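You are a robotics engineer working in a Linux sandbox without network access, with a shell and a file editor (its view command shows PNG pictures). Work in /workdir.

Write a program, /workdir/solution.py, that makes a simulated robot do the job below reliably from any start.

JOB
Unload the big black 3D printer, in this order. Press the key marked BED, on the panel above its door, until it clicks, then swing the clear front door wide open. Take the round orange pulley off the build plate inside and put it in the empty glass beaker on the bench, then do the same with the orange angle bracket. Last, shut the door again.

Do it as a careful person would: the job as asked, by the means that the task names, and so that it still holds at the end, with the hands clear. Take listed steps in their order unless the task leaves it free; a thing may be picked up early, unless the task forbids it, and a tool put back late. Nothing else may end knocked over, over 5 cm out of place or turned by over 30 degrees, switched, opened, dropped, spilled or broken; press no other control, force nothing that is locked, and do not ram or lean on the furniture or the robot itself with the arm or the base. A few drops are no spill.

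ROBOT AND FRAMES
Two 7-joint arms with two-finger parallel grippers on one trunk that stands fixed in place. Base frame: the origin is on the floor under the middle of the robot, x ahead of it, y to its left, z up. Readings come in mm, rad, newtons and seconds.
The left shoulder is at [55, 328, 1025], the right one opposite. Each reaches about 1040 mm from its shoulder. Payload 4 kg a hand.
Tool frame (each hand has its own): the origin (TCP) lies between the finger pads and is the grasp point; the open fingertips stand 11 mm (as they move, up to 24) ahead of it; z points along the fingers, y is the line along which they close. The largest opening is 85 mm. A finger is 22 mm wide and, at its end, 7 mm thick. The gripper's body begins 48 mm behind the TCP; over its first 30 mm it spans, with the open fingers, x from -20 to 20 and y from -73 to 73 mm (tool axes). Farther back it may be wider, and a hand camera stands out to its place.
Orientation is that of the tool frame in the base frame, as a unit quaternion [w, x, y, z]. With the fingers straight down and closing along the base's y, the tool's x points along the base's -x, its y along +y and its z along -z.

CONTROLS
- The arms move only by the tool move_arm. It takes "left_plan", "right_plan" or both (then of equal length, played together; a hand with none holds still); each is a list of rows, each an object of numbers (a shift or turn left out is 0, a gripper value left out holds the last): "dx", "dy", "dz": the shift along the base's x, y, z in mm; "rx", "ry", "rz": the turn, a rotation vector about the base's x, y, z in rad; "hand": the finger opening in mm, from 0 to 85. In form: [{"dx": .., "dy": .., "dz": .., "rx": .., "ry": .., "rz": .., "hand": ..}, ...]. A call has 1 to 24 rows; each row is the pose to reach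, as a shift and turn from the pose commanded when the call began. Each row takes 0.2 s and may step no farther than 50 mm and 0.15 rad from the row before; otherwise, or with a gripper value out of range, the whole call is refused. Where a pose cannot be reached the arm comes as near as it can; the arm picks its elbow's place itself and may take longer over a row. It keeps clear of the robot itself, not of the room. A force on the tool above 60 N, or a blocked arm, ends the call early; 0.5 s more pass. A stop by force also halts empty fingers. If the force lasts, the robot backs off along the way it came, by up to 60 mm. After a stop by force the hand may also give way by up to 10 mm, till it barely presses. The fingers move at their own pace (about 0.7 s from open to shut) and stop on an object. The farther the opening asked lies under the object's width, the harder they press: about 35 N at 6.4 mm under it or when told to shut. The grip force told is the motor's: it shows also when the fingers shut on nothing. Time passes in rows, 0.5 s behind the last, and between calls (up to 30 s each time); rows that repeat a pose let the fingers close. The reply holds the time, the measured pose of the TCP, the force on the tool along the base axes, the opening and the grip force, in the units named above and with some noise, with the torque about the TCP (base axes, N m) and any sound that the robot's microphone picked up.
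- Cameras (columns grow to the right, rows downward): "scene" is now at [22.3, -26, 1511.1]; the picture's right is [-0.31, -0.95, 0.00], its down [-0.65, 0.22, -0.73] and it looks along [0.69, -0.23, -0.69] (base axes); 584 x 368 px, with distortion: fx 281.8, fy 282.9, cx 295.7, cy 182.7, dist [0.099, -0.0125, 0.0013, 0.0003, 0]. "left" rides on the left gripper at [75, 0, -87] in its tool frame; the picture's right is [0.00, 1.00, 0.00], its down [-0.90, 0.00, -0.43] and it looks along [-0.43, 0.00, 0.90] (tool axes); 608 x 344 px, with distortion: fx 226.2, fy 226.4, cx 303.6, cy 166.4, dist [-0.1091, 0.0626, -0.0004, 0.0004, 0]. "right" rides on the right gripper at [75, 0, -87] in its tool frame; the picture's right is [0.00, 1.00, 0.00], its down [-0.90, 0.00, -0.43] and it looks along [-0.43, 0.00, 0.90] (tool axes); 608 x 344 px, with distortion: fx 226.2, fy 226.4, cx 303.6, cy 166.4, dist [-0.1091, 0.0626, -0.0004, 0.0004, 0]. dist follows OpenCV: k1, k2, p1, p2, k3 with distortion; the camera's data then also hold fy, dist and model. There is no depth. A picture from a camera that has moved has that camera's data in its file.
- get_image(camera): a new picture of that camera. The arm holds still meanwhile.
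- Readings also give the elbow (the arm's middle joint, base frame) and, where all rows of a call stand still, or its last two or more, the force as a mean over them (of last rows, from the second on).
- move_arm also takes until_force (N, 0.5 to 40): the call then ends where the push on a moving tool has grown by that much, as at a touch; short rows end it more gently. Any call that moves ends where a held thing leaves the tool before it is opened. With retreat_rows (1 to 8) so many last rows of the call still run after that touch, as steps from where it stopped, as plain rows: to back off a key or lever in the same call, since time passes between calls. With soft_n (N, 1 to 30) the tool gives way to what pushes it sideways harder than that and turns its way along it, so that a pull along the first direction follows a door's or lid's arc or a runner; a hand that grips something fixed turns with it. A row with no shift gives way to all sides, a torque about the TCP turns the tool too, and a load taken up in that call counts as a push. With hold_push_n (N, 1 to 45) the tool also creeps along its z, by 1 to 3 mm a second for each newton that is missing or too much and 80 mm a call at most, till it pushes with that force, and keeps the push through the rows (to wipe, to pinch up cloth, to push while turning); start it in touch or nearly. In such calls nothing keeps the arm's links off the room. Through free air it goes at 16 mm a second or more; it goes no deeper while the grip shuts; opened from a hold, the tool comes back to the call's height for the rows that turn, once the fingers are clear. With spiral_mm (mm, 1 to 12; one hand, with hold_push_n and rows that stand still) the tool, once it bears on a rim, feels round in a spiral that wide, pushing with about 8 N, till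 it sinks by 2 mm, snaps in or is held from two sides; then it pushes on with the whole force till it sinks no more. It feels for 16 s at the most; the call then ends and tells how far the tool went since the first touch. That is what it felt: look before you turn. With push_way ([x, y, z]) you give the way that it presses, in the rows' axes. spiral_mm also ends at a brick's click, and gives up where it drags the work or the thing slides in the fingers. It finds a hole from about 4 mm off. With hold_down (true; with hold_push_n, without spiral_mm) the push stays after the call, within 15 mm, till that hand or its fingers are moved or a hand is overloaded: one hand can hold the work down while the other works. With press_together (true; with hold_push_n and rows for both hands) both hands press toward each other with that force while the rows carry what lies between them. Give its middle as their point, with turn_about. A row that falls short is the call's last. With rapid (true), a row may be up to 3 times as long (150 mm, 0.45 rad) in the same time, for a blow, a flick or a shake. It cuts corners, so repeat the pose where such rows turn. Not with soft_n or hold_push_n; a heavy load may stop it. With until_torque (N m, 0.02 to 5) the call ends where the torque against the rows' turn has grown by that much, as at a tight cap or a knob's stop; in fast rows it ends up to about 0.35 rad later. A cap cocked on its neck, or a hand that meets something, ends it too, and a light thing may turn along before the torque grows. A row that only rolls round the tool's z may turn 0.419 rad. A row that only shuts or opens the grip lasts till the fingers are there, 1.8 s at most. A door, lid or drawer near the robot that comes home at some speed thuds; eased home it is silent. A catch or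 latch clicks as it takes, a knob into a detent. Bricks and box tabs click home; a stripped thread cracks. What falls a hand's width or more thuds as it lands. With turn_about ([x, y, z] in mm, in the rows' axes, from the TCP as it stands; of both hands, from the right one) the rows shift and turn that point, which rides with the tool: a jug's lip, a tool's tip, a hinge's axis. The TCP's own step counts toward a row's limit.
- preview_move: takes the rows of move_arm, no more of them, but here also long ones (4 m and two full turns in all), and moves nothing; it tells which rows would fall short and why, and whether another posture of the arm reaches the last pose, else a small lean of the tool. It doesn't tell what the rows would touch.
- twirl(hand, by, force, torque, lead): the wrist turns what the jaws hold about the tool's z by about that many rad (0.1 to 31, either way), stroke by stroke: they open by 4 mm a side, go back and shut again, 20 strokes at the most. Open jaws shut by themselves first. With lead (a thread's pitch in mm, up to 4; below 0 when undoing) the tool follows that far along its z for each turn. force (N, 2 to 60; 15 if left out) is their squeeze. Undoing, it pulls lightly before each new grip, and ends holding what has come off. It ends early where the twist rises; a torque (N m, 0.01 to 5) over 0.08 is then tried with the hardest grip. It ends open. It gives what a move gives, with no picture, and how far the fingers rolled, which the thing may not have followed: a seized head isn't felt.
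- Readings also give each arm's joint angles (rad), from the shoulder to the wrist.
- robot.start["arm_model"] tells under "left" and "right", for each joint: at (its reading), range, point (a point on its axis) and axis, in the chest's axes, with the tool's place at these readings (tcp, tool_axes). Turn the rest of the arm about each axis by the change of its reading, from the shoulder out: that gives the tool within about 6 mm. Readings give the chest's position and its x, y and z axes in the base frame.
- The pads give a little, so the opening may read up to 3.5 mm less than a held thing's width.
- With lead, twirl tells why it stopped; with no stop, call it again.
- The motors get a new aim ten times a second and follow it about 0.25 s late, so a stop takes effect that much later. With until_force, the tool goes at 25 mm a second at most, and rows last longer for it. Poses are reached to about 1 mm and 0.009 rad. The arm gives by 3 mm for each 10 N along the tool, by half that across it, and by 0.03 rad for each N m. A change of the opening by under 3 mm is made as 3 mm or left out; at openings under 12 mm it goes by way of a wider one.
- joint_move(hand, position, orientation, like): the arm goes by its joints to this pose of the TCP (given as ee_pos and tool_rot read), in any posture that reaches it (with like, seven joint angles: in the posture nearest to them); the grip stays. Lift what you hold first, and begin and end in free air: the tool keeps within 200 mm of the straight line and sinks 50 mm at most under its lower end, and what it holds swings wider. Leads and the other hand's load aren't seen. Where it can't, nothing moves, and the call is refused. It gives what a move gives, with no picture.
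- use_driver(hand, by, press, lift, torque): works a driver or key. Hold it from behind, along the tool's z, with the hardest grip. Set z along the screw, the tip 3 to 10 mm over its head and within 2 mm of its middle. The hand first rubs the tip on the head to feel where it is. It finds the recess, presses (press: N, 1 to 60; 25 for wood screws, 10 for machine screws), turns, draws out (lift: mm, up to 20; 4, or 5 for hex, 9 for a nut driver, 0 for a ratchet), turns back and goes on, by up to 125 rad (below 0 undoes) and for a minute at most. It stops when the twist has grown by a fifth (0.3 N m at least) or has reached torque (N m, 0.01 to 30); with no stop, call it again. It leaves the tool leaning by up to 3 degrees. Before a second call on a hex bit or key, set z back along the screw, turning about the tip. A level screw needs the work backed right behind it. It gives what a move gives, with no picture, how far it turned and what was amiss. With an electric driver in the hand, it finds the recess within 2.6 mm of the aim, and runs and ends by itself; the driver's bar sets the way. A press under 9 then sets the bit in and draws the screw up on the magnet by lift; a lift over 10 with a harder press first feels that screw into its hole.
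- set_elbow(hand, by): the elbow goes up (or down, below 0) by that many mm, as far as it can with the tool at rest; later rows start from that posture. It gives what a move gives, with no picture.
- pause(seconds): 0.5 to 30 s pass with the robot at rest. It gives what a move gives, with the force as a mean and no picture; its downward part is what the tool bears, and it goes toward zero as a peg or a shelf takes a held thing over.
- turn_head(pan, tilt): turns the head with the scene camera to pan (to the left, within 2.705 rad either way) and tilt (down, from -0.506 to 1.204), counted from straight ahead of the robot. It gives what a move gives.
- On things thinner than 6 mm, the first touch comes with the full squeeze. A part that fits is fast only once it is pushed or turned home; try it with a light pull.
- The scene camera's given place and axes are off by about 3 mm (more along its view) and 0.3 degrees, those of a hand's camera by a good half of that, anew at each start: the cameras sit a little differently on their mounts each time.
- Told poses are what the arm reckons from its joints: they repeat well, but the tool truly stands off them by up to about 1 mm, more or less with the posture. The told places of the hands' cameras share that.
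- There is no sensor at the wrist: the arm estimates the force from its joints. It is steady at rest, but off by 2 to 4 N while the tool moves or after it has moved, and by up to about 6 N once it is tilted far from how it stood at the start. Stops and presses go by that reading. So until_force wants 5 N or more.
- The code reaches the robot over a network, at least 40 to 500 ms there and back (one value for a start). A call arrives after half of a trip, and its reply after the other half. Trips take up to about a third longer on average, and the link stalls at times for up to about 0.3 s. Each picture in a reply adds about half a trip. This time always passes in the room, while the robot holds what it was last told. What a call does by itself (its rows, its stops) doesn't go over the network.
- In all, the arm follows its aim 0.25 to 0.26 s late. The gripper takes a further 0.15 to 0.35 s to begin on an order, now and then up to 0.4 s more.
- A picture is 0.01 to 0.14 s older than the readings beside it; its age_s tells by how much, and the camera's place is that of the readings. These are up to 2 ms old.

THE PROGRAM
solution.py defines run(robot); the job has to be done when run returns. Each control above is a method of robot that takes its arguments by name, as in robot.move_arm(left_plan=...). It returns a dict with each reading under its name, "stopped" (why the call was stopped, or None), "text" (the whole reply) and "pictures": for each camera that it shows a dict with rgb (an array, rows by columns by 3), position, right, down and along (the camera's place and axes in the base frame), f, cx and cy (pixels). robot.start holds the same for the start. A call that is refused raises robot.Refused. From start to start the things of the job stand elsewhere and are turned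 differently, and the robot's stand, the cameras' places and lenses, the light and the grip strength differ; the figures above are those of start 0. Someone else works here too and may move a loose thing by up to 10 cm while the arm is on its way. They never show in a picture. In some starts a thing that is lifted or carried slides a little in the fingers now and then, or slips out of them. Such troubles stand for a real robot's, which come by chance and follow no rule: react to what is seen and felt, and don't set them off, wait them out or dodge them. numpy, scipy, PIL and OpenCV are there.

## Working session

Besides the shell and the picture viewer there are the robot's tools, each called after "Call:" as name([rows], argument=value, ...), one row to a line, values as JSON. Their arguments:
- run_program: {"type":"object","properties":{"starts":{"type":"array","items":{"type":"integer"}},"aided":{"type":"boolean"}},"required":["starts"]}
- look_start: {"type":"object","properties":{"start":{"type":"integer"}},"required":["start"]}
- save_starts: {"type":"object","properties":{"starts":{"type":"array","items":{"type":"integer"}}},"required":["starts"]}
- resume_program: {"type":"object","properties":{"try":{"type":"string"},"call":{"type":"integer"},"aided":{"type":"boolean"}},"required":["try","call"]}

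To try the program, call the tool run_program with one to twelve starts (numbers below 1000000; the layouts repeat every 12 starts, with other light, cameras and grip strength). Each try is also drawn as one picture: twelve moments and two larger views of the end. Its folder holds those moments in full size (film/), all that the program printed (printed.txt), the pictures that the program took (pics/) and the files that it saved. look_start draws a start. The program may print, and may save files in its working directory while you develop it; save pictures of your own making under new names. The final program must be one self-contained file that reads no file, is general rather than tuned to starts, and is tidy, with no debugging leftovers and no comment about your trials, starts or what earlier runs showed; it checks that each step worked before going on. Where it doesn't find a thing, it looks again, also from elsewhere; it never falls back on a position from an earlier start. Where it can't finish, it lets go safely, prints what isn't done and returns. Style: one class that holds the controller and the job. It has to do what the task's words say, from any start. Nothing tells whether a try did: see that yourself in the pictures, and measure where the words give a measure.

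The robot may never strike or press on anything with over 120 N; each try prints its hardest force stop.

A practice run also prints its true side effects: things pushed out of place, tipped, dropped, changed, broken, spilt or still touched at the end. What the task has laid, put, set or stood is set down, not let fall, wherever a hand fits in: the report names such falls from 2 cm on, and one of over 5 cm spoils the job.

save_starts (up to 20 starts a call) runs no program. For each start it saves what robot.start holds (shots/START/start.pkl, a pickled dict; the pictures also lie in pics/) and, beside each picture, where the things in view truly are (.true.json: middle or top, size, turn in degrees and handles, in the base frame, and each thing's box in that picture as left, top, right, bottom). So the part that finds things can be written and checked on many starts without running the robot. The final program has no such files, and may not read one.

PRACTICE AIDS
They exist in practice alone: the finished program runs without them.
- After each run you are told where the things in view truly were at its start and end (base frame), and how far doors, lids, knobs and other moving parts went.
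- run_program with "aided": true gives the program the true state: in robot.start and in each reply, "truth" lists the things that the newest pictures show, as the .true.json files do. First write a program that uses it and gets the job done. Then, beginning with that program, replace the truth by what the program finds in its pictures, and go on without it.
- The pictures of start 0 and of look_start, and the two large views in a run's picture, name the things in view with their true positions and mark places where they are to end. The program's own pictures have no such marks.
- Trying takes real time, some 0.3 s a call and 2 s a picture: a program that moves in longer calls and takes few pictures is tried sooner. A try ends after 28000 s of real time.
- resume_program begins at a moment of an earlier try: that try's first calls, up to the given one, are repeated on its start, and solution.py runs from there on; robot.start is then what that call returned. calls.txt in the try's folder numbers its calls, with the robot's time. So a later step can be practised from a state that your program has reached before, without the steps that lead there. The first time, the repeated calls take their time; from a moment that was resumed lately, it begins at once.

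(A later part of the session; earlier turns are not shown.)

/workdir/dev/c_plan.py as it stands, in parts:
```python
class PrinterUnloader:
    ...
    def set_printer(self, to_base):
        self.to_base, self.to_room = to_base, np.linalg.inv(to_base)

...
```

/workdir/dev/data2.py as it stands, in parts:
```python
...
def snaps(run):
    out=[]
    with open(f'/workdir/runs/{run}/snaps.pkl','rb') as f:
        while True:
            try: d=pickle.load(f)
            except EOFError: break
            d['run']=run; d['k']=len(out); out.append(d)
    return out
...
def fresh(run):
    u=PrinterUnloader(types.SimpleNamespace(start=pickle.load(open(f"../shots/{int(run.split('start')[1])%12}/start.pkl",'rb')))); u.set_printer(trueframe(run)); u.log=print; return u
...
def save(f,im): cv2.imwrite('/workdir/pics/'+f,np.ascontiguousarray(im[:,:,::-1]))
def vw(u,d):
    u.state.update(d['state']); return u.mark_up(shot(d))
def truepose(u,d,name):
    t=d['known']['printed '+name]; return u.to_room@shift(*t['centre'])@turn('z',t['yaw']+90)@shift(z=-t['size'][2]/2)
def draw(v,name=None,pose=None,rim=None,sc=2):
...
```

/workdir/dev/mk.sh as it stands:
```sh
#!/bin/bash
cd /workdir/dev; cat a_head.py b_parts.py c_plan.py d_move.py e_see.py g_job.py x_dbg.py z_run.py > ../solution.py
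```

```bash
cd /workdir/dev; cat e_see.py x_dbg.py z_run.py
```

```text
    # ---------------------------------------------------------------- seeing

    def snap(self, camera):
        picture = self.call("get_image", camera=camera)["pictures"][camera]
        self.keep(picture,camera) #DBG
        return self.as_shot(picture, camera)

    @staticmethod
    def as_shot(picture, camera):
        told = shift(*picture["position"])
        told[:3, :3] = Rotation.from_matrix(np.array([picture[k] for k in ("right", "down", "along")]).T).as_matrix()
        lens = np.array([[picture["f"], 0, picture["cx"] - 0.5],
                         [0, picture.get("fy", picture["f"]), picture["cy"] - 0.5], [0, 0, 1]])
        return {"camera": camera, "told": told, "lens": lens, "dist": np.array(picture.get("dist", np.zeros(5)), float),
                "rgb": np.sqrt(np.asarray(picture["rgb"], np.float32) / 255)}

    def view(self, shot, to_room=None, mount=None):
        """A shot with its camera's pose in the printer's frame, corrected for how the camera sits on its mount."""
        mount = self.mounts[shot["camera"]] if mount is None else mount
        correction = shift(*mount[:3])
        correction[:3, :3] = Rotation.from_rotvec(np.radians(mount[3:])).as_matrix()
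        return {**shot, "pose": (self.to_room if to_room is None else to_room) @ shot["told"] @ correction}

    def mark_up(self, shot):
        """The view of a new shot, with the pixels that the robot hides, the orange ones and their outlines."""
        view, camera = self.view(shot), shot["camera"]
        if camera in HANDS:
            gap = self.gap(camera)
            flanks = [(x, s * (gap / 2 + out), tip_reach(gap) - back, radius) for s in (-1, 1) for x in (-4, 4)
                      for out, back, radius in ((5, 13, 7), (8, 22, 9), (11, 33, 11))]
            balls = np.array(sum(finger_balls(gap), flanks), float)
            balls[:, :3] = apply(self.tool(camera), balls[:, :3])
        else:
            arms = [self.arm_balls(hand, self.joints(hand), self.gap(hand)) for hand in HANDS]
            balls = np.vstack([np.c_[centres[0], radii] for centres, radii, _ in arms])
        view["hidden"], view["orange"] = hidden_by(view, balls), orange_mask(view)
        view["outlines"] = outlines(view)
        return view

    def survey(self, shots):
        """Refines the printer's place and the hand cameras' mounts by these further shots of the panel."""
        earlier = self.sightings
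        for reach in (24, 8):
            found = [(shot, find_landmarks(self.view(shot), reach)) for shot in shots]
            self.sightings = earlier + [(shot, marks) for shot, marks in found if len(marks) >= 3]
            if len(self.sightings) == len(earlier):
                return False
            self.adjust()
        return True

    def adjust(self):
        def unpack(x):
            return self.to_base @ shift(*x[:2]) @ turn("z", x[2]), dict(zip(HANDS, x[3:].reshape(2, 6)))

        def misfits(x):
            to_base, mounts = unpack(x)
            off = np.concatenate([
                (project(self.view(shot, np.linalg.inv(to_base), mounts[shot["camera"]]), marks[:, :3]) - marks[:, 3:])
                for shot, marks in self.sightings]).ravel() / 0.4
            return np.r_[off / (1 + (off / 2) ** 2) ** 0.25, x[:3] / (10, 10, 1), x[3:] / np.tile(MOUNT_SPREAD, 2)]

        fit = optimize.least_squares(misfits, np.zeros(15), method="lm")
        to_base, mounts = unpack(fit.x)
        self.set_printer(to_base)
        self.mounts.update(mounts)
        self.fitq=(round(fit.cost,1),len(fit.fun)-15) #DBG

    def look(self, camera):
        return self.mark_up(self.snap(camera))

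    def look_at(self, hand, target, attitudes, stations):
        """Views of a point from one of these attitudes, one from each station (distance, angle aside).
        With no hand given, the handier one looks. No views if none gets there."""
        tours = [[aim(target, *attitude) @ turn("x", aside) @ shift(*-(CAMERA_ON_TOOL + distance * CLEAR_SIGHT))
                  for distance, aside in stations] for attitude in attitudes]
        paths = [sum((line(a, b, 3) for a, b in zip(tour, tour[1:])), tour[:1]) for tour in tours]
        costs = [abs(roll) / 400 for _, _, roll in attitudes]
        for hand in [hand] if hand else self.hands_for(paths, costs):
            self.take_turn(hand)
            index = self.begin(hand, paths, costs)
            if index is not None:
                return [self.look(hand) for pose in tours[index] if not self.move(hand, [pose])]
        return []

    def find_printer(self):
        """Finds the printer by its panel: with the head as it is, then turned, then with the hands raised."""
        for raised in (False, True):
            for hand in HANDS if raised else ():
                self.move(hand, [shift(-80, 0, 200) @ self.tool(hand)], until_force=10)
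            for pan in (None, 0.0, -0.7, 0.7, -1.4, 1.4):
                if pan is not None:
                    self.call("turn_head", pan=pan, tilt=0.6)
                frame, match = search_panel(self.look("scene"))
                self.log('panel',pan,round(match,2)) #DBG
                if match > 0.8:
                    self.set_printer(frame)
                    self.choose_parking()
                    self.perr() #DBG
                    return
        raise RuntimeError("the printer is not to be seen")

    def calibrate(self, hand):
        """Has this hand's camera survey the panel, unless it has done so."""
        if any(shot["camera"] == hand for shot, _ in self.sightings):
            return
        for stations in ([(230, -15), (200, 0), (230, 15)], [(210, -7), (210, 7)], [(260, 0)]):
            if self.survey(self.look_at(hand, PANEL_MIDDLE, PANEL_SIGHTS, stations)):
                self.log('calibrated',hand,len(stations),self.mounts[hand],self.fitq); self.perr() #DBG
                return
        raise RuntimeError(f"the {hand} camera does not find the panel")

    def find_beaker(self, hand=None):
        spots = [(130, 170), (200, 150), (90, 250), (300, 170), (130, 400)]
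        for spot in spots if self.beaker is None else [self.beaker] + spots:
            views = self.look_at(hand, (*spot, BEAKER_RIM_Z), SIGHTS_FROM_ABOVE, [(260, -4), (260, 4)])
            if views:
                middle, shown, found = search_rim(views, spot, 130)
                self.log('beaker',spot,middle,round(shown,2),round(found,2)) #DBG
                if shown > 0.5 and found > 0.5:
                    self.beaker = middle
                    return
        raise RuntimeError("the beaker is not to be seen")

    def find_part(self, name):
        """The pose in which a part lies, and points of the loose things that are near it."""
        sights = [((170, -188, PLATE_Z), PLATE_SIGHTS, 330), ((190, -188, PLATE_Z), PLATE_SIGHTS, 240),
                  ((40, -188, 865), SIGHTS_FROM_ABOVE, 300), ((110, 150, BENCH_Z), SIGHTS_FROM_ABOVE, 350)]
        for target, attitudes, distance in sights:
            views = self.look_at(None, target, attitudes, [(distance, -4), (distance, 4)])
            parts = {other: search_part(views, other) for other in SHAPES}
            self.log('parts',LAST[-2:],{k:v if v is None else (v[:3,3],v[:3,0],v[:3,2]) for k,v in parts.items()}) #DBG
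            part = parts.pop(name)
            if part is not None and np.linalg.norm(part[:2, 3] - self.beaker) > BEAKER_OUTER:
                near = [apply(pose, np.vstack(SHAPES[other])) for other, pose in parts.items() if pose is not None]
                glass = [BEAKER_OUTER * CIRCLE + (*self.beaker, z) for z in np.linspace(BENCH_Z, BEAKER_RIM_Z, 6)]
                return part, np.vstack(near + glass)
        raise RuntimeError(f"the {name} is not to be seen")

    known={}
    def log(self,*a):
        print(f"[{self.state['time']}]",*a,file=LOG,flush=True)
    def show(self,hand,tag=''):
        T=self.tool(hand); s=self.state
        self.log(f"{tag} {hand} P{T[:3,3].round(1)} F{self.force(hand).round(1)} gap {self.gap(hand)} gf {s[hand+'_grip_force']} stop {str(s['stopped'])[:90]}")
    def keep(self,picture,cam):
        import sys,pickle
        o={t['name']:t for t in self.state.get('truth',[])}; self.known.update(o); self.seen=o
        p=dict(picture); p['rgb']=cv2.imencode('.png',p['rgb'])[1]; f=sys._getframe(2); tag=[]
        while f.f_code.co_name!='run': tag.append(f.f_code.co_name); f=f.f_back
        with open('snaps.pkl','ab') as w: pickle.dump(dict(p=p,cam=cam,tag=tag,known=dict(self.known),seen=list(o),state={k:v for k,v in self.state.items() if k not in('pictures','text','truth')},to_base=self.to_base,door=self.door,load=dict(self.load),mounts=dict(self.mounts),beaker=self.beaker),w)
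    def tell(self,cam='scene'):
        if 'truth' not in self.state: return
        self.log('   truth',{n[-8:]:(apply(self.to_room,t['centre']).round(0).tolist(),t.get('now',t.get('tilt'))) for n,t in self.seen.items() if n in('printed pulley','printed bracket','lab beaker')})
    def perr(self):
        D=min((np.linalg.inv(shift(*p)@turn('z',y))@self.to_base for p,y in LAY.values()),key=lambda D:np.abs(D-np.eye(4)).sum())
        self.log('  printer err',(apply(D,PANEL_MIDDLE)-PANEL_MIDDLE)[:2].round(1),round(np.degrees(np.arctan2(D[1,0],D[0,0])),2))
    def terr(self,name,pose):
        t=getattr(self,'seen',{}).get('printed '+name)
        return '' if t is None else 'err %s tilt %s/%.0f'%((apply(pose,(0,0,10 if name=='pulley' else 17.5))-apply(self.to_room,t['centre'])).round(1),t['tilt'],np.degrees(np.arccos(np.clip(pose[2,2],-1,1))))
    def berr(self,m):
        t=self.known.get('lab beaker')
        return '' if t is None else 'err %s'%(m-apply(self.to_room,t['centre'])[:2]).round(1)
LAY={0:((531,-207),0),1:((731,143),0),2:((681,93),0),3:((631,143),0),4:((631,143),0),5:((681,93),0),6:((522,158),45),7:((581,93),0),8:((631,143),0),9:((486,264),45),10:((486,194),45),11:((416,264),45)}
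np.set_printoptions(precision=2,suppress=True,linewidth=170)
LOG=open('log.txt','w')


def run(robot):
    PrinterUnloader(robot).work()
```

```bash
cd /workdir/dev; cat g_job.py; cat data2.py
```

```text
    # ---------------------------------------------------------------- the key

    def press_key(self):
        def path(pitch, roll):
            sin, cos = np.sin(np.radians(pitch)), np.cos(np.radians(pitch))
            lead, rise = tip_reach(0) * cos + 11 * sin, (tip_reach(0) * sin - 11 * cos) * (pitch > 0)
            touch = aim((KEY_X - lead, KEY_Y[2] - 1, KEY_Z + rise), 0, pitch, roll)
            return [shift(x=-d) @ touch for d in (100, 50, 10, -3)]

        attitudes = list(itertools.product((0, 12, 24), (0, 180)))
        paths, costs = [path(*attitude) for attitude in attitudes], [roll / 600 for _, roll in attitudes]
        for hand in self.hands_for(paths, costs, gap=0, touching=True):
            self.calibrate(hand)
            self.take_turn(hand)
            self.grip(hand, 0)
            index = self.begin(hand, paths, costs, touching=True)
            if index is None:
                continue
            far, _, near, pressed = paths[index]
            for push in (10, 16, 22):
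                self.survey([self.snap(hand)])
                self.log('  key survey',self.mounts[hand],self.fitq); self.perr() #DBG
                self.move(hand, [near], speed=20)
                self.move(hand, [shift(x=6) @ pressed], speed=2, until_force=push)
                clicked = "click" in self.heard
                self.show(hand,'key %s %s'%(attitudes[index],self.heard)) #DBG
                self.move(hand, [far], speed=20)
                if clicked or "click" in self.heard:
                    return
            raise RuntimeError("the BED key does not click")
        raise RuntimeError("no arm reaches the BED key")

    # ---------------------------------------------------------------- the door

    @staticmethod
    def door_holds(by_edge):
        """Ways to hold the door, as (kind, tool pose on the shut door)."""
        holds = []
        for pitch, roll in list(itertools.product((0, 15, 30, 40), (0, 180))) + [(50, 180), (60, 180)]:
            lead = tip_reach(8) * np.cos(np.radians(pitch)) + 11 * np.sin(np.radians(pitch))
            holds.append(("handle", aim((-1 - lead, HANDLE[1], HANDLE[2] + pitch / 3), 0, pitch, roll)))
        if by_edge:
            places = [(360, 35), (360, 55)] + list(itertools.product((345, 290, 230), (55, 72, 90, 110)))
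            holds += [("edge", aim((DOOR_MID_X, -radius, DOOR_TOP - 2), 90, pitch, roll))
                      for (radius, pitch), roll in itertools.product(places, (0, 180))]
        return holds

    def door_strokes(self, begin, end):
        """Holds, their tool paths (come, swing, leave) and the situation along these."""
        holds = self.door_holds(min(begin, end) > 20)
        swing = np.linspace(begin, end, int(abs(end - begin) / 6) + 2).tolist()
        angles, backs = [begin] * 2 + swing + [end] * 2, [55, 28] + [0] * len(swing) + [28, 55]
        paths = [[door_frame(angle) @ hold @ shift(z=-back) for angle, back in zip(angles, backs)] for _, hold in holds]
        return holds, paths, {"doors": angles, "gap": 36, "touching": True}

    def plan_swing(self, goal, failed):
        """The cheapest series of (hand, angle) that brings the door to this angle, or None."""
        stops = [angle for angle in (25, 40, 55, 70) if (angle - self.door) * (goal - angle) > 0]
        best = {self.door: (0.0, [])}
        for end in sorted(stops, key=lambda angle: abs(angle - self.door)) + [goal]:
            for begin in [angle for angle in best if abs(end - angle) >= 20 or end == goal]:
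                _, paths, situation = self.door_strokes(begin, end)
                for hand in HANDS:
                    ranked = self.rank_strokes(hand, paths, seeds=1200, partner_parked=True, **situation)
                    if len(ranked) > 2 and (hand, begin, end) not in failed:
                        cost = best[begin][0] + 0.3 + ranked[2][0] ** 2
                        if end not in best or cost < best[end][0]:
                            best[end] = (cost, best[begin][1] + [(hand, end)])
        return best[goal][1] if goal in best else None

    def move_door(self, goal):
        failed = []
        for _ in range(8):
            swings = self.plan_swing(goal, failed)
            self.log(swings) #DBG
            for hand, end in swings or []:
                stroke = (hand, self.door, end)
                if not self.swing_door(hand, end):
                    failed.append(stroke)
                    break
            if swings is None:
                failed = []
            elif self.door == goal:
                return
        raise RuntimeError("no arm can swing the door on")

    def pinch_door(self, hand, hold):
        """Closes the fingers on the door, going deeper if they miss it. Gives the hold that took, or None."""
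        at = door_frame(self.door)
        self.move(hand, [at @ hold @ shift(z=-8)], speed=15)
        for deeper in (0, 8, 16):
            tried = hold @ shift(z=deeper)
            if self.move(hand, [at @ tried], speed=3, until_force=7):
                tried = np.linalg.inv(at) @ self.tool(hand) @ shift(z=-3)
                self.show(hand,'  TOUCHED DOOR') #DBG
                self.move(hand, [at @ tried], speed=3)
            unloaded = self.force(hand)
            if 2 < self.grip(hand, 0) < 13:
                self.show(hand,'pinched') #DBG
                return tried, unloaded
            self.show(hand,'  MISSED DOOR') #DBG
            self.grip(hand, 36)
        return None, None

    def swing_door(self, hand, end):
        """Swings the door to this angle with one hold and lets go of it. Tells whether it got there."""
        self.take_turn(hand)
        self.grip(hand, 36)
        holds, paths, situation = self.door_strokes(self.door, end)
        index = self.begin(hand, paths, seeds=4000, **situation)
        if index is None:
            return False
        kind = holds[index][0]
        self.log('  door',hand,kind,index,self.door,end) #DBG
        hold, unloaded = self.pinch_door(hand, holds[index][1])
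        if hold is None:
            raise RuntimeError("the fingers miss the door")
        if kind == "edge":
            self.grip(hand, 14)
        stopped = None
        for stop in np.linspace(self.door, end, int(abs(end - self.door) / 20) + 2)[1:]:
            aside = (self.force(hand) - unloaded) @ door_frame(self.door)[:3, 1]
            if kind == "handle" and abs(aside) > 6:
                self.log('   ease',self.door,aside) #DBG
                hold = shift(y=np.clip(aside / SIDE_STIFFNESS, -3, 3)) @ hold
            angles = np.linspace(self.door, stop, int(abs(stop - self.door) / 2.5) + 2)[1:]
            stopped = self.move(hand, [door_frame(angle) @ hold for angle in angles])
            if self.heard or np.linalg.norm(self.force(hand))>10: self.show(hand,'%.0f %s'%(stop,self.heard)) #DBG
            if stopped:
                swung = self.tool(hand) @ np.linalg.inv(hold)
                self.door = float(np.degrees(np.arctan2(swung[0, 1], swung[0, 0])))
                break
            self.door = float(stop)
        held = 2 < self.grip(hand, 0) < 13
        home = self.door != 0 or self.move(hand, [shift(x=10) @ hold], speed=2, until_force=8)
        if self.door==0: self.show(hand,'home '+self.heard) #DBG
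        self.move(hand, [door_frame(self.door) @ hold], gap=36, rest=3)
        self.move(hand, [door_frame(self.door) @ hold @ shift(z=-55)], speed=15)
        if not held or not home:
            raise RuntimeError("the door has left the fingers" if not held else "the door does not meet its frame")
        return not stopped

    # ---------------------------------------------------------------- the parts

    def pick_paths(self, poses, width, near):
        """For these grasps, the tool paths (come, take, leave) and their costs; none that meets a near point."""
        paths, costs = [], []
        for grasp in poses:
            ahead, sunk = unit(grasp[:3, 2] * (1, 1, 0)), max(PLATE_Z + 15 - grasp[2, 3], 0)
            path = [shift(*(-back * ahead + (0, 0, up) + back / 70 * sunk * grasp[:3, 2] / grasp[2, 2])) @ grasp
                    for back, up in ((70, 24), (35, 18), (0, 0), (0, 16), (35, 20), (70, 22))]
            balls = np.array(HAND_BALLS + sum(finger_balls(width + 24), []), float)
            room = min(ball_distance(apply(np.linalg.inv(T), near), balls).min() for T in path + line(*path[1:3], 3))
            if room > -4:
                paths.append(path)
                costs.append(max(14 - room, 0) / 8)
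        return paths, costs

    def place_paths(self, name, in_hand, width, leans=LEANS, yaws=range(-180, 180, 10)):
        """Ways to bring the held part over the beaker and lower it: attitudes, tool paths and costs."""
        points = apply(in_hand, np.vstack(SHAPES[name]))
        attitudes, paths, costs = [], [], []
        for lean in leans:
            T, depth, play = release_pose(points, width + 8, *lean)
            level = abs((T @ in_hand)[2, 2]) if name == "pulley" else 0
            for yaw in yaws if play > 2.5 and depth > -3 else ():
                rim = shift(*self.beaker, BEAKER_RIM_Z) @ turn("z", yaw)
                attitudes.append(([lean], [yaw]))
                paths.append([rim @ shift(-back, 0, up) @ T for back, up in ((50, depth + 24), (0, depth + 22), (0, 0))])
                costs.append(-depth / 50 - min(play, 8) / 4 - 2 * level)
                self.info=(lean,yaw,round(depth),round(play,1)) #DBG
        return attitudes, paths, costs

    def choose_grasp(self, name, part, near):
        """What serves best both to take the part and to put it in the beaker: hand, width, paths and costs."""
        options, on_plate = [], part[2, 3] > PLATE_Z - 5
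        for pitch in (25, 33, 40) if on_plate else (45, 60, 75, 88):
            for (width, poses), hand in itertools.product(grasps(name, part, pitch), HANDS):
                situation = {"touching": True, "partner_parked": True}
                paths, costs = self.pick_paths(poses, width, near)
                picks = self.rank_strokes(hand, paths, costs, 800, gap=width + 24, **situation)
                if picks:
                    _, ways, way_costs = self.place_paths(name, np.linalg.inv(poses[0]) @ part, width)
                    places = self.rank_strokes(hand, ways, way_costs, gap=width + 8, **situation)
                    if places:
                        options.append((picks[0][0] + places[0][0], hand, width, paths, costs))
                        self.log('  carrier',name,hand,pitch,width,round(picks[0][0],2),round(places[0][0],2),len(places)) #DBG
        if not options:
            raise RuntimeError(f"no arm reaches both the {name} and the beaker")
        return min(options, key=lambda option: option[0])[1:]

    def pick(self, name):
        """Takes a part and lifts it out. Gives the hand, the width gripped and the part's pose in the tool's
        frame, or None if the part has moved away or is not held."""
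        part, near = self.find_part(name)
        hand, width, paths, costs = self.choose_grasp(name, part, near)
        self.calibrate(hand)
        self.take_turn(hand)
        self.grip(hand, width + 24)
        index = self.begin(hand, paths, costs, touching=True)
        if index is None:
            return None
        path = np.array(paths[index])
        round_from_above = name == "pulley" and abs(part[2, 2]) > 0.9
        for k in range(3):
            stopped = self.move(hand, [path[k]], speed=10, until_force=12)
            seen, match = fit_part([self.look(hand)], name, part, np.eye(4), SLIDING if round_from_above else ON_SUPPORT)
            self.log('  approach',k,round(match,2),(seen-part)[:2,3],np.degrees(rotation_between(part,seen)[2]).round(1),stopped,self.terr(name,seen)) #DBG
            if stopped or match < 0.7 or np.linalg.norm((seen - part)[:3, 3]) > (18, 10, 6)[k]:
                self.move(hand, path[k::-1], speed=10)
                return None
            path, part = seen @ np.linalg.inv(part) @ path, seen
        self.move(hand, [path[2]], speed=10)
        if abs(self.grip(hand, 0) - width) < min(5, width / 2):
            self.show(hand,'gripped') #DBG
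            in_hand = np.linalg.inv(path[2]) @ part
            self.carry(name, hand, in_hand)
            self.way_back = path[:3]
            stopped = self.move(hand, path[3:], speed=10)
            if not self.lost_load(hand) and not stopped:
                in_hand = self.held_pose(name, hand, self.look(hand), in_hand)
                return hand, width, in_hand
        self.show(hand,'  NOT HELD') #DBG
        if self.load[hand] is not None:
            self.move(hand, path[2:3], speed=5, until_force=6)
            self.load[hand] = None
        self.grip(hand, width + 24)
        self.move(hand, path[1::-1], speed=10)
        return None

    def carry(self, name, hand, in_hand):
        points = apply(in_hand, np.vstack(SHAPES[name]))
        middle = (points.min(0) + points.max(0)) / 2
        self.load[hand] = (*middle, np.linalg.norm(points - middle, axis=1).max())

    def held_pose(self, name, hand, view, in_hand):
        """The held part's pose in the tool's frame as this view shows it, starting from the last one known."""
        tool, best = self.tool(hand), (0.75, in_hand)
        for swing in (0, -20, 20, -45, 45):
            pads = shift(z=10)
            guess = tool @ pads @ turn("y", swing) @ np.linalg.inv(pads) @ in_hand
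            pose, match = fit_part([view], name, guess, tool, IN_FINGERS)
            best = max(best, (match - abs(swing) / 1000, np.linalg.inv(tool) @ pose), key=lambda item: item[0])
            if best[0] > 0.9:
                break
        self.log('  in hand',round(best[0],2),(best[1]-in_hand)[:3,3],np.degrees(rotation_between(in_hand,best[1])).round(1),self.gap(hand),self.terr(name,tool@best[1])) #DBG
        self.carry(name, hand, best[1])
        return best[1]

    def follow_beaker(self, view):
        """Checks in a view that the beaker is still there and refines its place. False if it is gone."""
        middle, shown, found = fit_rim([view], self.beaker)
        self.log('  rim',middle-self.beaker,round(shown,2),round(found,2),self.berr(middle)) #DBG
        if shown > 0.3 and found > 0.5:
            self.beaker = middle
        return shown < 0.15 or found > 0.4

    def place(self, name, hand, width, in_hand):
        """Lowers the held part into the beaker and lets it go. Tells whether it is seen in there afterwards."""
        for _ in range(5):
            attitudes, paths, costs = self.place_paths(name, in_hand, width)
            index = self.begin(hand, paths, costs, gap=width + 8, touching=True)
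            if self.load[hand] is None or self.lost_load(hand):
                return False
            if index is None:
                continue
            path, views, there = paths[index], [], True
            for k in range(3):
                stopped = self.move(hand, [path[k]], speed=4 if k == 2 else 10, until_force=7)
                if self.lost_load(hand):
                    break
                views.append(self.look(hand))
                there = self.follow_beaker(views[k])
                if k == 2 or not there:
                    break
                in_hand = self.held_pose(name, hand, views[k], in_hand)
                fresh = self.place_paths(name, in_hand, width, *attitudes[index])[1]
                self.log('  place',k,self.info,len(fresh)) #DBG
                if stopped or not fresh or not self.works(hand, fresh[0][k + 1:], gap=width + 8, touching=True):
                    break
                path = fresh[0]
            if k == 2 and there and self.load[hand] is not None:
                self.show(hand,'lowered') #DBG
                if not stopped or self.tool(hand)[2, 3] < path[1][2, 3] - 27:
                    self.grip(hand, width + 8)
                    self.load[hand] = None
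            if self.load[hand] is None:
                return self.landed(hand, path[:k], views)
            self.move(hand, path[k::-1], speed=10)
            if not there:
                self.log('  BEAKER GONE') #DBG
                self.find_beaker(hand)
        raise RuntimeError(f"the {name} can't be lowered into the beaker")

    def landed(self, hand, poses, earlier_views):
        """Draws back through these poses, and tells whether the beaker then shows more orange than it did."""
        gained = 0
        for pose, earlier in list(zip(poses, earlier_views))[::-1]:
            self.move(hand, [pose], speed=10)
            view = self.look(hand)
            gained = max(gained, (orange_in_beaker(view, self.beaker) & ~earlier["orange"]).sum())
            self.log('  gained',(orange_in_beaker(view, self.beaker) & ~earlier["orange"]).sum(),self.heard) #DBG
        self.tell(hand) #DBG
        return gained > 60

    def unload(self, name):
        if self.beaker is None:
            self.find_beaker()
        for _ in range(7):
            held = self.pick(name)
            if held and self.place(name, *held):
                return
        raise RuntimeError(f"the {name} keeps getting away")

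    # ---------------------------------------------------------------- the job

    def let_go(self):
        """Sets a held part back where it was taken, opens the fingers and draws the hands clear."""
        for hand in HANDS:
            if self.load[hand] is not None:
                if self.begin(hand, [self.way_back], touching=True) is None:
                    print(f"The {hand} hand keeps its part, as it can't set it down.")
                    continue
                self.move(hand, self.way_back, speed=5, until_force=6)
                self.load[hand] = None
            if self.parked[hand] or not self.sightings:
                continue
            self.grip(hand, min(max(self.gap(hand) + 20, 36), 85))
            self.move(hand, [self.tool(hand) @ shift(z=-50)], until_force=10)

    def work(self):
        steps = [("find the printer", self.find_printer),
                 ("press the BED key", self.press_key),
                 ("open the door", lambda: self.move_door(DOOR_OPEN)),
                 ("put the pulley in the beaker", lambda: self.unload("pulley")),
                 ("put the bracket in the beaker", lambda: self.unload("bracket")),
                 ("shut the door", lambda: self.move_door(0.0)),
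                 ("draw the arms back", lambda: [self.park(hand) for hand in HANDS])]
        for k, (_, step) in enumerate(steps):
            try:
                step()
            except (RuntimeError, self.robot.Refused) as trouble:
                print(f"Stopped, since {trouble}. Not done: {', '.join(what for what, _ in steps[k:])}.")
                self.let_go()
                return
import pickle,time,types,sys,glob,os
os.chdir('/workdir/dev')
exec(''.join(open(f).read() for f in('a_head.py','b_parts.py','c_plan.py','d_move.py','e_see.py','g_job.py','x_dbg.py')))
def snaps(run):
    out=[]
    with open(f'/workdir/runs/{run}/snaps.pkl','rb') as f:
        while True:
            try: d=pickle.load(f)
            except EOFError: break
            d['run']=run; d['k']=len(out); out.append(d)
    return out
def runs(pat='015_*'): return sorted(p.split('/')[-2] for p in glob.glob(f'/workdir/runs/{pat}/snaps.pkl'))
def shot(d):
    p=dict(d['p']); p['rgb']=cv2.imdecode(p['rgb'],1); return PrinterUnloader.as_shot(p,d['cam'])
def trueframe(run):
    (x,y),yaw=LAY[int(run.split('start')[1])%12]; return shift(x,y)@turn('z',yaw)
def fresh(run):
    u=PrinterUnloader(types.SimpleNamespace(start=pickle.load(open(f"../shots/{int(run.split('start')[1])%12}/start.pkl",'rb')))); u.set_printer(trueframe(run)); u.log=print; return u
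def perr(u,run):
    D=np.linalg.inv(trueframe(run))@u.to_base; return np.r_[(apply(D,PANEL_MIDDLE)-PANEL_MIDDLE)[:2],np.degrees(np.arctan2(D[1,0],D[0,0]))].round(2)
def save(f,im): cv2.imwrite('/workdir/pics/'+f,np.ascontiguousarray(im[:,:,::-1]))
def vw(u,d):
    u.state.update(d['state']); return u.mark_up(shot(d))
def truepose(u,d,name):
    t=d['known']['printed '+name]; return u.to_room@shift(*t['centre'])@turn('z',t['yaw']+90)@shift(z=-t['size'][2]/2)
def draw(v,name=None,pose=None,rim=None,sc=2):
    im=(255*v['rgb']).astype('uint8'); im[v['hidden']]//=2; im=cv2.resize(im,None,fx=sc,fy=sc)
    for o in v['outlines']:
        p=((o+.5)*sc).astype(int); im[p[:,1],p[:,0]]=(0,255,0)
    if pose is not None:
        for pc in SHAPES[name]: cv2.polylines(im,[cv2.convexHull(((project(v,apply(pose,pc))+.5)*sc).astype('int32'))],True,(0,0,255),1)
    if rim is not None:
        for p in project(v,RIM_RADIUS*CIRCLE+(*rim,BEAKER_RIM_Z)): cv2.circle(im,tuple(((p+.5)*sc).astype(int).tolist()),1,(255,0,0),-1)
    return im
```

```bash
cd /workdir/dev; ./mk.sh; python -c "import ast;ast.parse(open('../solution.py').read())"; ls ../runs | tail -3
```

```text
016_start42
016_start43
016_start47
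```

Call:
run_program(starts=[100,105], aided=true)

```text
start 100: the program ran to its end; ended at 186 s after 102 calls; force stops 0; side effects: none; picture: runs/018_start100/film.png
truly, at the start (base frame, mm): printer bed key middle [629.0, -17.0, 1213.0], slid to -0.0 (shut 0.0, open 2.0); printer door middle [635.0, -45.0, 1013.0], turned to 0.0 degrees (shut 0.0, open 115.0); printed pulley middle [770.0, 0.0, 924.0], turned -90.0 degrees; lab beaker middle [736.0, 292.0, 857.0], turned -89.0 degrees; printed bracket middle [770.0, -90.0, 931.0], turned -90.0 degrees; laminated sign middle [647.0, -560.0, 1144.0], turned -90.0 degrees; printer stop key middle [629.0, -79.0, 1213.0], slid to -0.0 (shut 0.0, open 2.0); printer start key middle [629.0, -55.0, 1213.0], slid to -0.0 (shut 0.0, open 2.0); card linkage middle [673.0, -529.0, 1271.0], turned -90.0 degrees; printer model key middle [629.0, 29.0, 1213.0], slid to -0.0 (shut 0.0, open 2.0); printer heat key middle [629.0, 6.0, 1213.0], slid to -0.0 (shut 0.0, open 2.0); display hand lead middle [670.0, 340.0, 805.0]
truly, at the end (base frame, mm): printer bed key middle [629.0, -17.0, 1213.0], slid to -0.0 (shut 0.0, open 2.0); printer door middle [452.0, 203.0, 1013.0], turned to 109.7 degrees (shut 0.0, open 115.0); printed pulley middle [848.0, 27.0, 924.0], turned -100.0 degrees; lab beaker middle [736.0, 292.0, 857.0], turned -89.0 degrees; printed bracket middle [770.0, -90.0, 931.0], turned -90.0 degrees; printer start key middle [629.0, -55.0, 1213.0], slid to -0.0 (shut 0.0, open 2.0); printer stop key middle [629.0, -79.0, 1213.0], slid to -0.0 (shut 0.0, open 2.0); printer heat key middle [629.0, 6.0, 1213.0], slid to -0.0 (shut 0.0, open 2.0); printer model key middle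 [629.0, 29.0, 1213.0], slid to -0.0 (shut 0.0, open 2.0); printer power switch middle [714.0, -288.0, 899.0], turned to -12.0 degrees (shut -12.0, open 12.0); build plate middle [819.0, -44.0, 918.0], turned -90.0 degrees; three-d printer middle [899.0, -48.0, 1060.0], turned -90.0 degrees; bed carriage middle [905.0, -46.0, 897.0], slid to -0.0 (shut 0.0, open 267.0)
truly, parts that move: printer bed key slides from 0 (shut) to 2 (open) mm: -0 at the start, -0 to 1.7 on the way, -0 at the end; printer door turns from 0 (shut) to 115 (open) degrees: 0 at the start, 0 to 109.7 on the way, 109.7 at the end; printer stop key slides from 0 (shut) to 2 (open) mm: -0 at the start, -0 to -0 on the way, -0 at the end; printer start key slides from 0 (shut) to 2 (open) mm: -0 at the start, -0 to -0 on the way, -0 at the end; printer model key slides from 0 (shut) to 2 (open) mm: -0 at the start, -0 to -0 on the way, -0 at the end; printer heat key slides from 0 (shut) to 2 (open) mm: -0 at the start, -0 to -0 on the way, -0 at the end; printer lid turns from 0 (shut) to 100 (open) degrees: -0 at the start, -0 to -0 on the way, -0 at the end; printer gantry slides from -80 (shut) to 120 (open) mm: 120 at the start, 120 to 120 on the way, 120 at the end
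Stopped, since no arm reaches both the pulley and the beaker. Not done: put the pulley in the beaker, put the bracket in the beaker, shut the door, draw the arms back.

start 105: the program ran to its end; ended at 372 s after 192 calls; force stops 0; side effects: none; picture: runs/018_start105/film.png
truly, at the start (base frame, mm): printer bed key middle [598.0, 150.0, 1213.0], slid to -0.0 (shut 0.0, open 2.0); printer door middle [623.0, 134.0, 1013.0], turned to 0.0 degrees (shut 0.0, open 115.0); printed pulley middle [686.0, 262.0, 924.0], turned -45.0 degrees; lab beaker middle [465.0, 457.0, 857.0], turned -39.0 degrees; printed bracket middle [750.0, 198.0, 931.0], turned -45.0 degrees; printer model key middle [566.0, 182.0, 1213.0], slid to -0.0 (shut 0.0, open 2.0); printer heat key middle [582.0, 166.0, 1213.0], slid to -0.0 (shut 0.0, open 2.0); display hand middle [375.0, 562.0, 983.0], turned -45.0 degrees; display hand lead middle [375.0, 432.0, 805.0]; printer start key middle [625.0, 123.0, 1213.0], slid to -0.0 (shut 0.0, open 2.0); printer stop key middle [642.0, 106.0, 1213.0], slid to -0.0 (shut 0.0, open 2.0); tied lead hank middle [509.0, 559.0, 824.0], turned 15.0 degrees; build plate middle [751.0, 265.0, 918.0], turned -45.0 degrees
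truly, at the end (base frame, mm): printer bed key middle [598.0, 150.0, 1213.0], slid to -0.0 (shut 0.0, open 2.0); printer door middle [317.0, 181.0, 1013.0], turned to 110.1 degrees (shut 0.0, open 115.0); printed pulley middle [686.0, 262.0, 924.0], turned -45.0 degrees; lab beaker middle [465.0, 457.0, 857.0], turned -39.0 degrees; printed bracket middle [750.0, 198.0, 931.0], turned -45.0 degrees; build plate middle [751.0, 265.0, 918.0], turned -45.0 degrees; printer model key middle [566.0, 182.0, 1213.0], slid to -0.0 (shut 0.0, open 2.0); printer heat key middle [582.0, 166.0, 1213.0], slid to -0.0 (shut 0.0, open 2.0); printer start key middle [625.0, 123.0, 1213.0], slid to -0.0 (shut 0.0, open 2.0); printer stop key middle [642.0, 106.0, 1213.0], slid to -0.0 (shut 0.0, open 2.0); three-d printer middle [811.0, 319.0, 1060.0], turned -45.0 degrees; bed carriage middle [814.0, 325.0, 897.0], slid to -0.0 (shut 0.0, open 267.0); display hand lead middle [375.0, 432.0, 805.0]; printer gantry middle [846.0, 362.0, 1241.0], slid to 120.0 (shut -80.0, open 120.0); tied lead hank middle [509.0, 559.0, 824.0], turned 15.0 degrees; printer lid middle [827.0, 342.0, 1308.0], turned to -0.0 degrees (shut 0.0, open 100.0)
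truly, parts that move: printer bed key slides from 0 (shut) to 2 (open) mm: -0 at the start, -0 to 1.5 on the way, -0 at the end; printer door turns from 0 (shut) to 115 (open) degrees: 0 at the start, 0 to 110.1 on the way, 110.1 at the end; printer model key slides from 0 (shut) to 2 (open) mm: -0 at the start, -0 to -0 on the way, -0 at the end; printer heat key slides from 0 (shut) to 2 (open) mm: -0 at the start, -0 to -0 on the way, -0 at the end; printer start key slides from 0 (shut) to 2 (open) mm: -0 at the start, -0 to -0 on the way, -0 at the end; printer stop key slides from 0 (shut) to 2 (open) mm: -0 at the start, -0 to -0 on the way, -0 at the end; printer lid turns from 0 (shut) to 100 (open) degrees: -0 at the start, -0 to -0 on the way, -0 at the end; printer gantry slides from -80 (shut) to 120 (open) mm: 120 at the start, 120 to 120 on the way, 120 at the end
Stopped, since the pulley keeps getting away. Not done: put the pulley in the beaker, put the bracket in the beaker, shut the door, draw the arms back.
```

```bash
cd /workdir/runs; for s in 018_start100 018_start105; do echo == $s; cut -c1-260 $s/log.txt | head -70; done
```

```text
== 018_start100
[0.0] panel None 0.95
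[0.0]   printer err [5.4 1.7] -0.36
[26.0] calibrated right 3 [ 1.53 -1.37  0.9  -0.03 -0.1   0.04] (np.float64(4.6), 30)
[26.0]   printer err [1.3 0.1] 0.19
[32.5]   key survey [ 1.56 -0.82  0.4  -0.04 -0.08  0.03] (np.float64(6.8), 40)
[32.5]   printer err [ 0.7 -0.4] 0.21
[36.9] key (24, 0) click right P[ -29.6 -161.  1212.5] F[-2.1 -1.   0. ] gap 0.0 gf 14.2 stop stopped in row 10 (right hand): the force on the tool changed by as much as was asked; the
[38.6] [('left', 70), ('left', 110.0)]
[70.3]   door left handle 8 0.0 70
[74.8] pinched left P[ -25.1 -360.7 1071.7] F[-0.2 -1.4 -1. ] gap 8.1 gf 23.7 stop None
[93.9]   door left edge 25 70.0 110.0
[98.5] pinched left P[-271.7 -103.4 1161.8] F[-2.1  0.4  0.4] gap 4.7 gf 22.4 stop None
[121.5] beaker (130, 170) [106.09 145.43] 1.0 0.65
[142.6] parts [np.float64(0.9848660386152992), np.float64(0.9768088956031409)] {'pulley': (array([ 141.07, -143.81,  914.  ]), array([0.17, 0.99, 0.  ]), array([0., 0., 1.])), 'bracket': (array([ 142.13, -234.86,  914.  ]), array([ 1., -0.,  0.]), array([0., 0
[142.6]   carrier pulley left 25 44 0.2 -3.7 1330
[142.6]   carrier pulley left 33 44 0.29 -3.82 1282
[142.6]   carrier pulley left 40 44 0.54 -3.83 1301
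[157.6] calibrated left 3 [-0.63  0.6  -2.63 -0.09 -0.13  0.16] (np.float64(13.5), 70)
[157.6]   printer err [ 1.1 -0.7] 0.2
[170.7]   approach 0 0.95 [-3.12  1.1 ] 0.0 None err [-0.1  0.1  0. ] tilt 0/0
[172.7]   approach 1 0.0 [0. 0.] 0.0 None err [-78.2 -26.6   0. ] tilt 0/0
[180.2] parts [np.float64(0.9922448979591836), np.float64(0.9874787614296685)] {'pulley': (array([ 217.95, -115.69,  914.  ]), array([-0.83, -0.56,  0.  ]), array([0., 0., 1.])), 'bracket': (array([ 142.08, -233.71,  914.  ]), array([ 1.  , -0.05,  0.  ]), arr
== 018_start105
[0.0] panel None 0.98
[0.0]   printer err [-1.8  4.4] 0.27
[31.3] calibrated left 3 [ 1.41  1.09 -1.76 -0.23  0.   -0.04] (np.float64(5.2), 28)
[31.3]   printer err [0.7 1.5] 0.05
[36.8]   key survey [ 2.15  1.05 -1.67 -0.22 -0.02 -0.05] (np.float64(6.7), 38)
[36.8]   printer err [0.5 0.8] 0.07
[42.1] key (24, 0) click left P[ -29.  -161.3 1212.3] F[-3.1 -1.7 -1.9] gap 0.0 gf 34.1 stop stopped in row 10 (left hand): the force on the tool changed by as much as was asked; the 
[44.2] [('right', 40), ('left', 110.0)]
[84.7]   door right handle 7 0.0 40
[90.0] pinched right P[ -26.9 -361.4 1068.3] F[-0.4 -3.3  2.1] gap 8.1 gf 44.0 stop None
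[136.6]   door left edge 20 40.0 110.0
[142.4] pinched left P[-218.6 -266.9 1161.4] F[ 0.6 -1.4 -0.4] gap 5.2 gf 42.2 stop None
[172.2] beaker (130, 170) [119.37 151.06] 1.0 0.72
[190.6] parts [np.float64(0.9934818401600622), np.float64(0.9719256113051762)] {'pulley': (array([ 139.55, -141.73,  914.  ]), array([-0.83,  0.56,  0.  ]), array([0., 0., 1.])), 'bracket': (array([ 139.72, -233.66,  914.  ]), array([1., 0., 0.]), array([0., 0
[190.6]   carrier pulley left 25 44 0.37 -3.48 411
[190.6]   carrier pulley left 33 44 0.1 -3.53 418
[190.6]   carrier pulley left 40 44 0.21 -3.49 443
[206.8]   approach 0 0.91 [-1.4  -2.83] 0.0 None err [-1.4 -0.7 -0. ] tilt 0/0
[209.4]   approach 1 0.33 [-1.81  1.14] 0.0 None err [-3.2  0.4 -0. ] tilt 0/0
[220.6] parts [np.float64(0.9942184766326285), np.float64(0.9400674031080323)] {'pulley': (array([ 139.36, -141.97,  914.  ]), array([ 0.81, -0.59,  0.  ]), array([0., 0., 1.])), 'bracket': (array([ 139.95, -233.6 ,  914.  ]), array([ 1.  , -0.01,  0.  ]), arr
[220.6]   carrier pulley left 25 44 0.15 -3.34 425
[220.6]   carrier pulley left 33 44 0.1 -3.26 413
[220.6]   carrier pulley left 40 44 0.22 -3.3 400
[235.0]   approach 0 0.59 [-0.54 -2.72] 0.0 None err [-0.7 -0.8 -0. ] tilt 0/0
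[241.8] parts [np.float64(0.9898787304455532), np.float64(0.9454272363150868)] {'pulley': (array([ 139.02, -141.82,  914.  ]), array([ 0.77, -0.63,  0.  ]), array([0., 0., 1.])), 'bracket': (array([ 139.53, -234.31,  914.  ]), array([ 1., -0.,  0.]), array([0.
[241.8]   carrier pulley left 25 44 0.16 -3.47 410
[241.8]   carrier pulley left 33 44 0.12 -3.57 396
[241.8]   carrier pulley left 40 44 0.27 -3.57 417
[258.2]   approach 0 0.29 [-1.57 -2.87] 0.0 None err [-2.1 -0.8 -0. ] tilt 0/0
[266.8] parts [np.float64(0.9952091107921144), np.float64(0.9522573307620037)] {'pulley': (array([ 139.3 , -141.87,  914.  ]), array([0.17, 0.99, 0.  ]), array([0., 0., 1.])), 'bracket': (array([ 139.44, -234.16,  914.  ]), array([ 1.  , -0.01,  0.  ]), array(
[266.8]   carrier pulley left 25 44 0.15 -3.42 420
[266.8]   carrier pulley left 33 44 0.12 -3.58 412
[266.8]   carrier pulley left 40 44 0.3 -3.57 451
[285.1]   approach 0 0.25 [-1.59 -2.53] 0.0 None err [-1.8 -0.5 -0. ] tilt 0/0
[295.0] parts [np.float64(0.9892659327368436), np.float64(0.959558398201861)] {'pulley': (array([ 139.38, -142.13,  914.  ]), array([0.16, 0.99, 0.  ]), array([0., 0., 1.])), 'bracket': (array([ 139.73, -234.17,  914.  ]), array([ 1.  , -0.02,  0.  ]), array([
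[295.0]   carrier pulley left 25 44 0.15 -3.47 411
[295.0]   carrier pulley left 33 44 0.12 -3.58 412
[295.0]   carrier pulley left 40 44 0.29 -3.5 412
[312.2]   approach 0 0.26 [-1.21 -0.16] 0.0 None err [-1.4  1.6 -0. ] tilt 0/0
[320.1] parts [np.float64(0.9877841635827208), np.float64(0.9452133996776229)] {'pulley': (array([ 139.03, -141.85,  914.  ]), array([0.12, 0.99, 0.  ]), array([0., 0., 1.])), 'bracket': (array([ 139.43, -234.03,  914.  ]), array([ 1., -0.,  0.]), array([0., 0
[320.1]   carrier pulley left 25 44 0.14 -3.48 429
[320.1]   carrier pulley left 33 44 0.11 -3.58 402
[320.1]   carrier pulley left 40 44 0.22 -3.61 401
[338.2]   approach 0 0.43 [-1.12 -2.87] 0.0 None err [-1.7 -0.9 -0. ] tilt 0/0
[348.1] parts [np.float64(0.9940981731202552), np.float64(0.9342879832140931)] {'pulley': (array([ 139.23, -141.92,  914.  ]), array([0.16, 0.99, 0.  ]), array([0., 0., 1.])), 'bracket': (array([ 140.07, -233.66,  914.  ]), array([ 1.  , -0.01,  0.  ]), array(
[348.1]   carrier pulley left 25 44 0.15 -3.42 408
[348.1]   carrier pulley left 33 44 0.33 -3.59 408
[348.1]   carrier pulley left 40 44 0.29 -3.62 423
[365.9]   approach 0 0.23 [-1.8  -1.49] 0.0 None err [-2.1  0.4 -0. ] tilt 0/0
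```

```bash
cd /workdir/dev; cat > t22.py <<'E'
exec(open('/workdir/dev/data2.py').read())
run='018_start105'; S=snaps(run); u=fresh(run)
ims=[]
for d in [d for d in S if d['tag'][:1]==['pick'] or d['tag'][:2]==['look','pick']][:4]:
    u.set_printer(d['to_base']); u.mounts.update(d['mounts']); v=vw(u,d); im=draw(v,'pulley',truepose(u,d,'pulley'),sc=1)
    m=np.repeat(v['orange'][...,None],3,2).astype('uint8')*255
    ims.append(np.hstack([im,m]))
save('a.png',np.vstack(ims))
E
python t22.py
```

```text
(no output)
```

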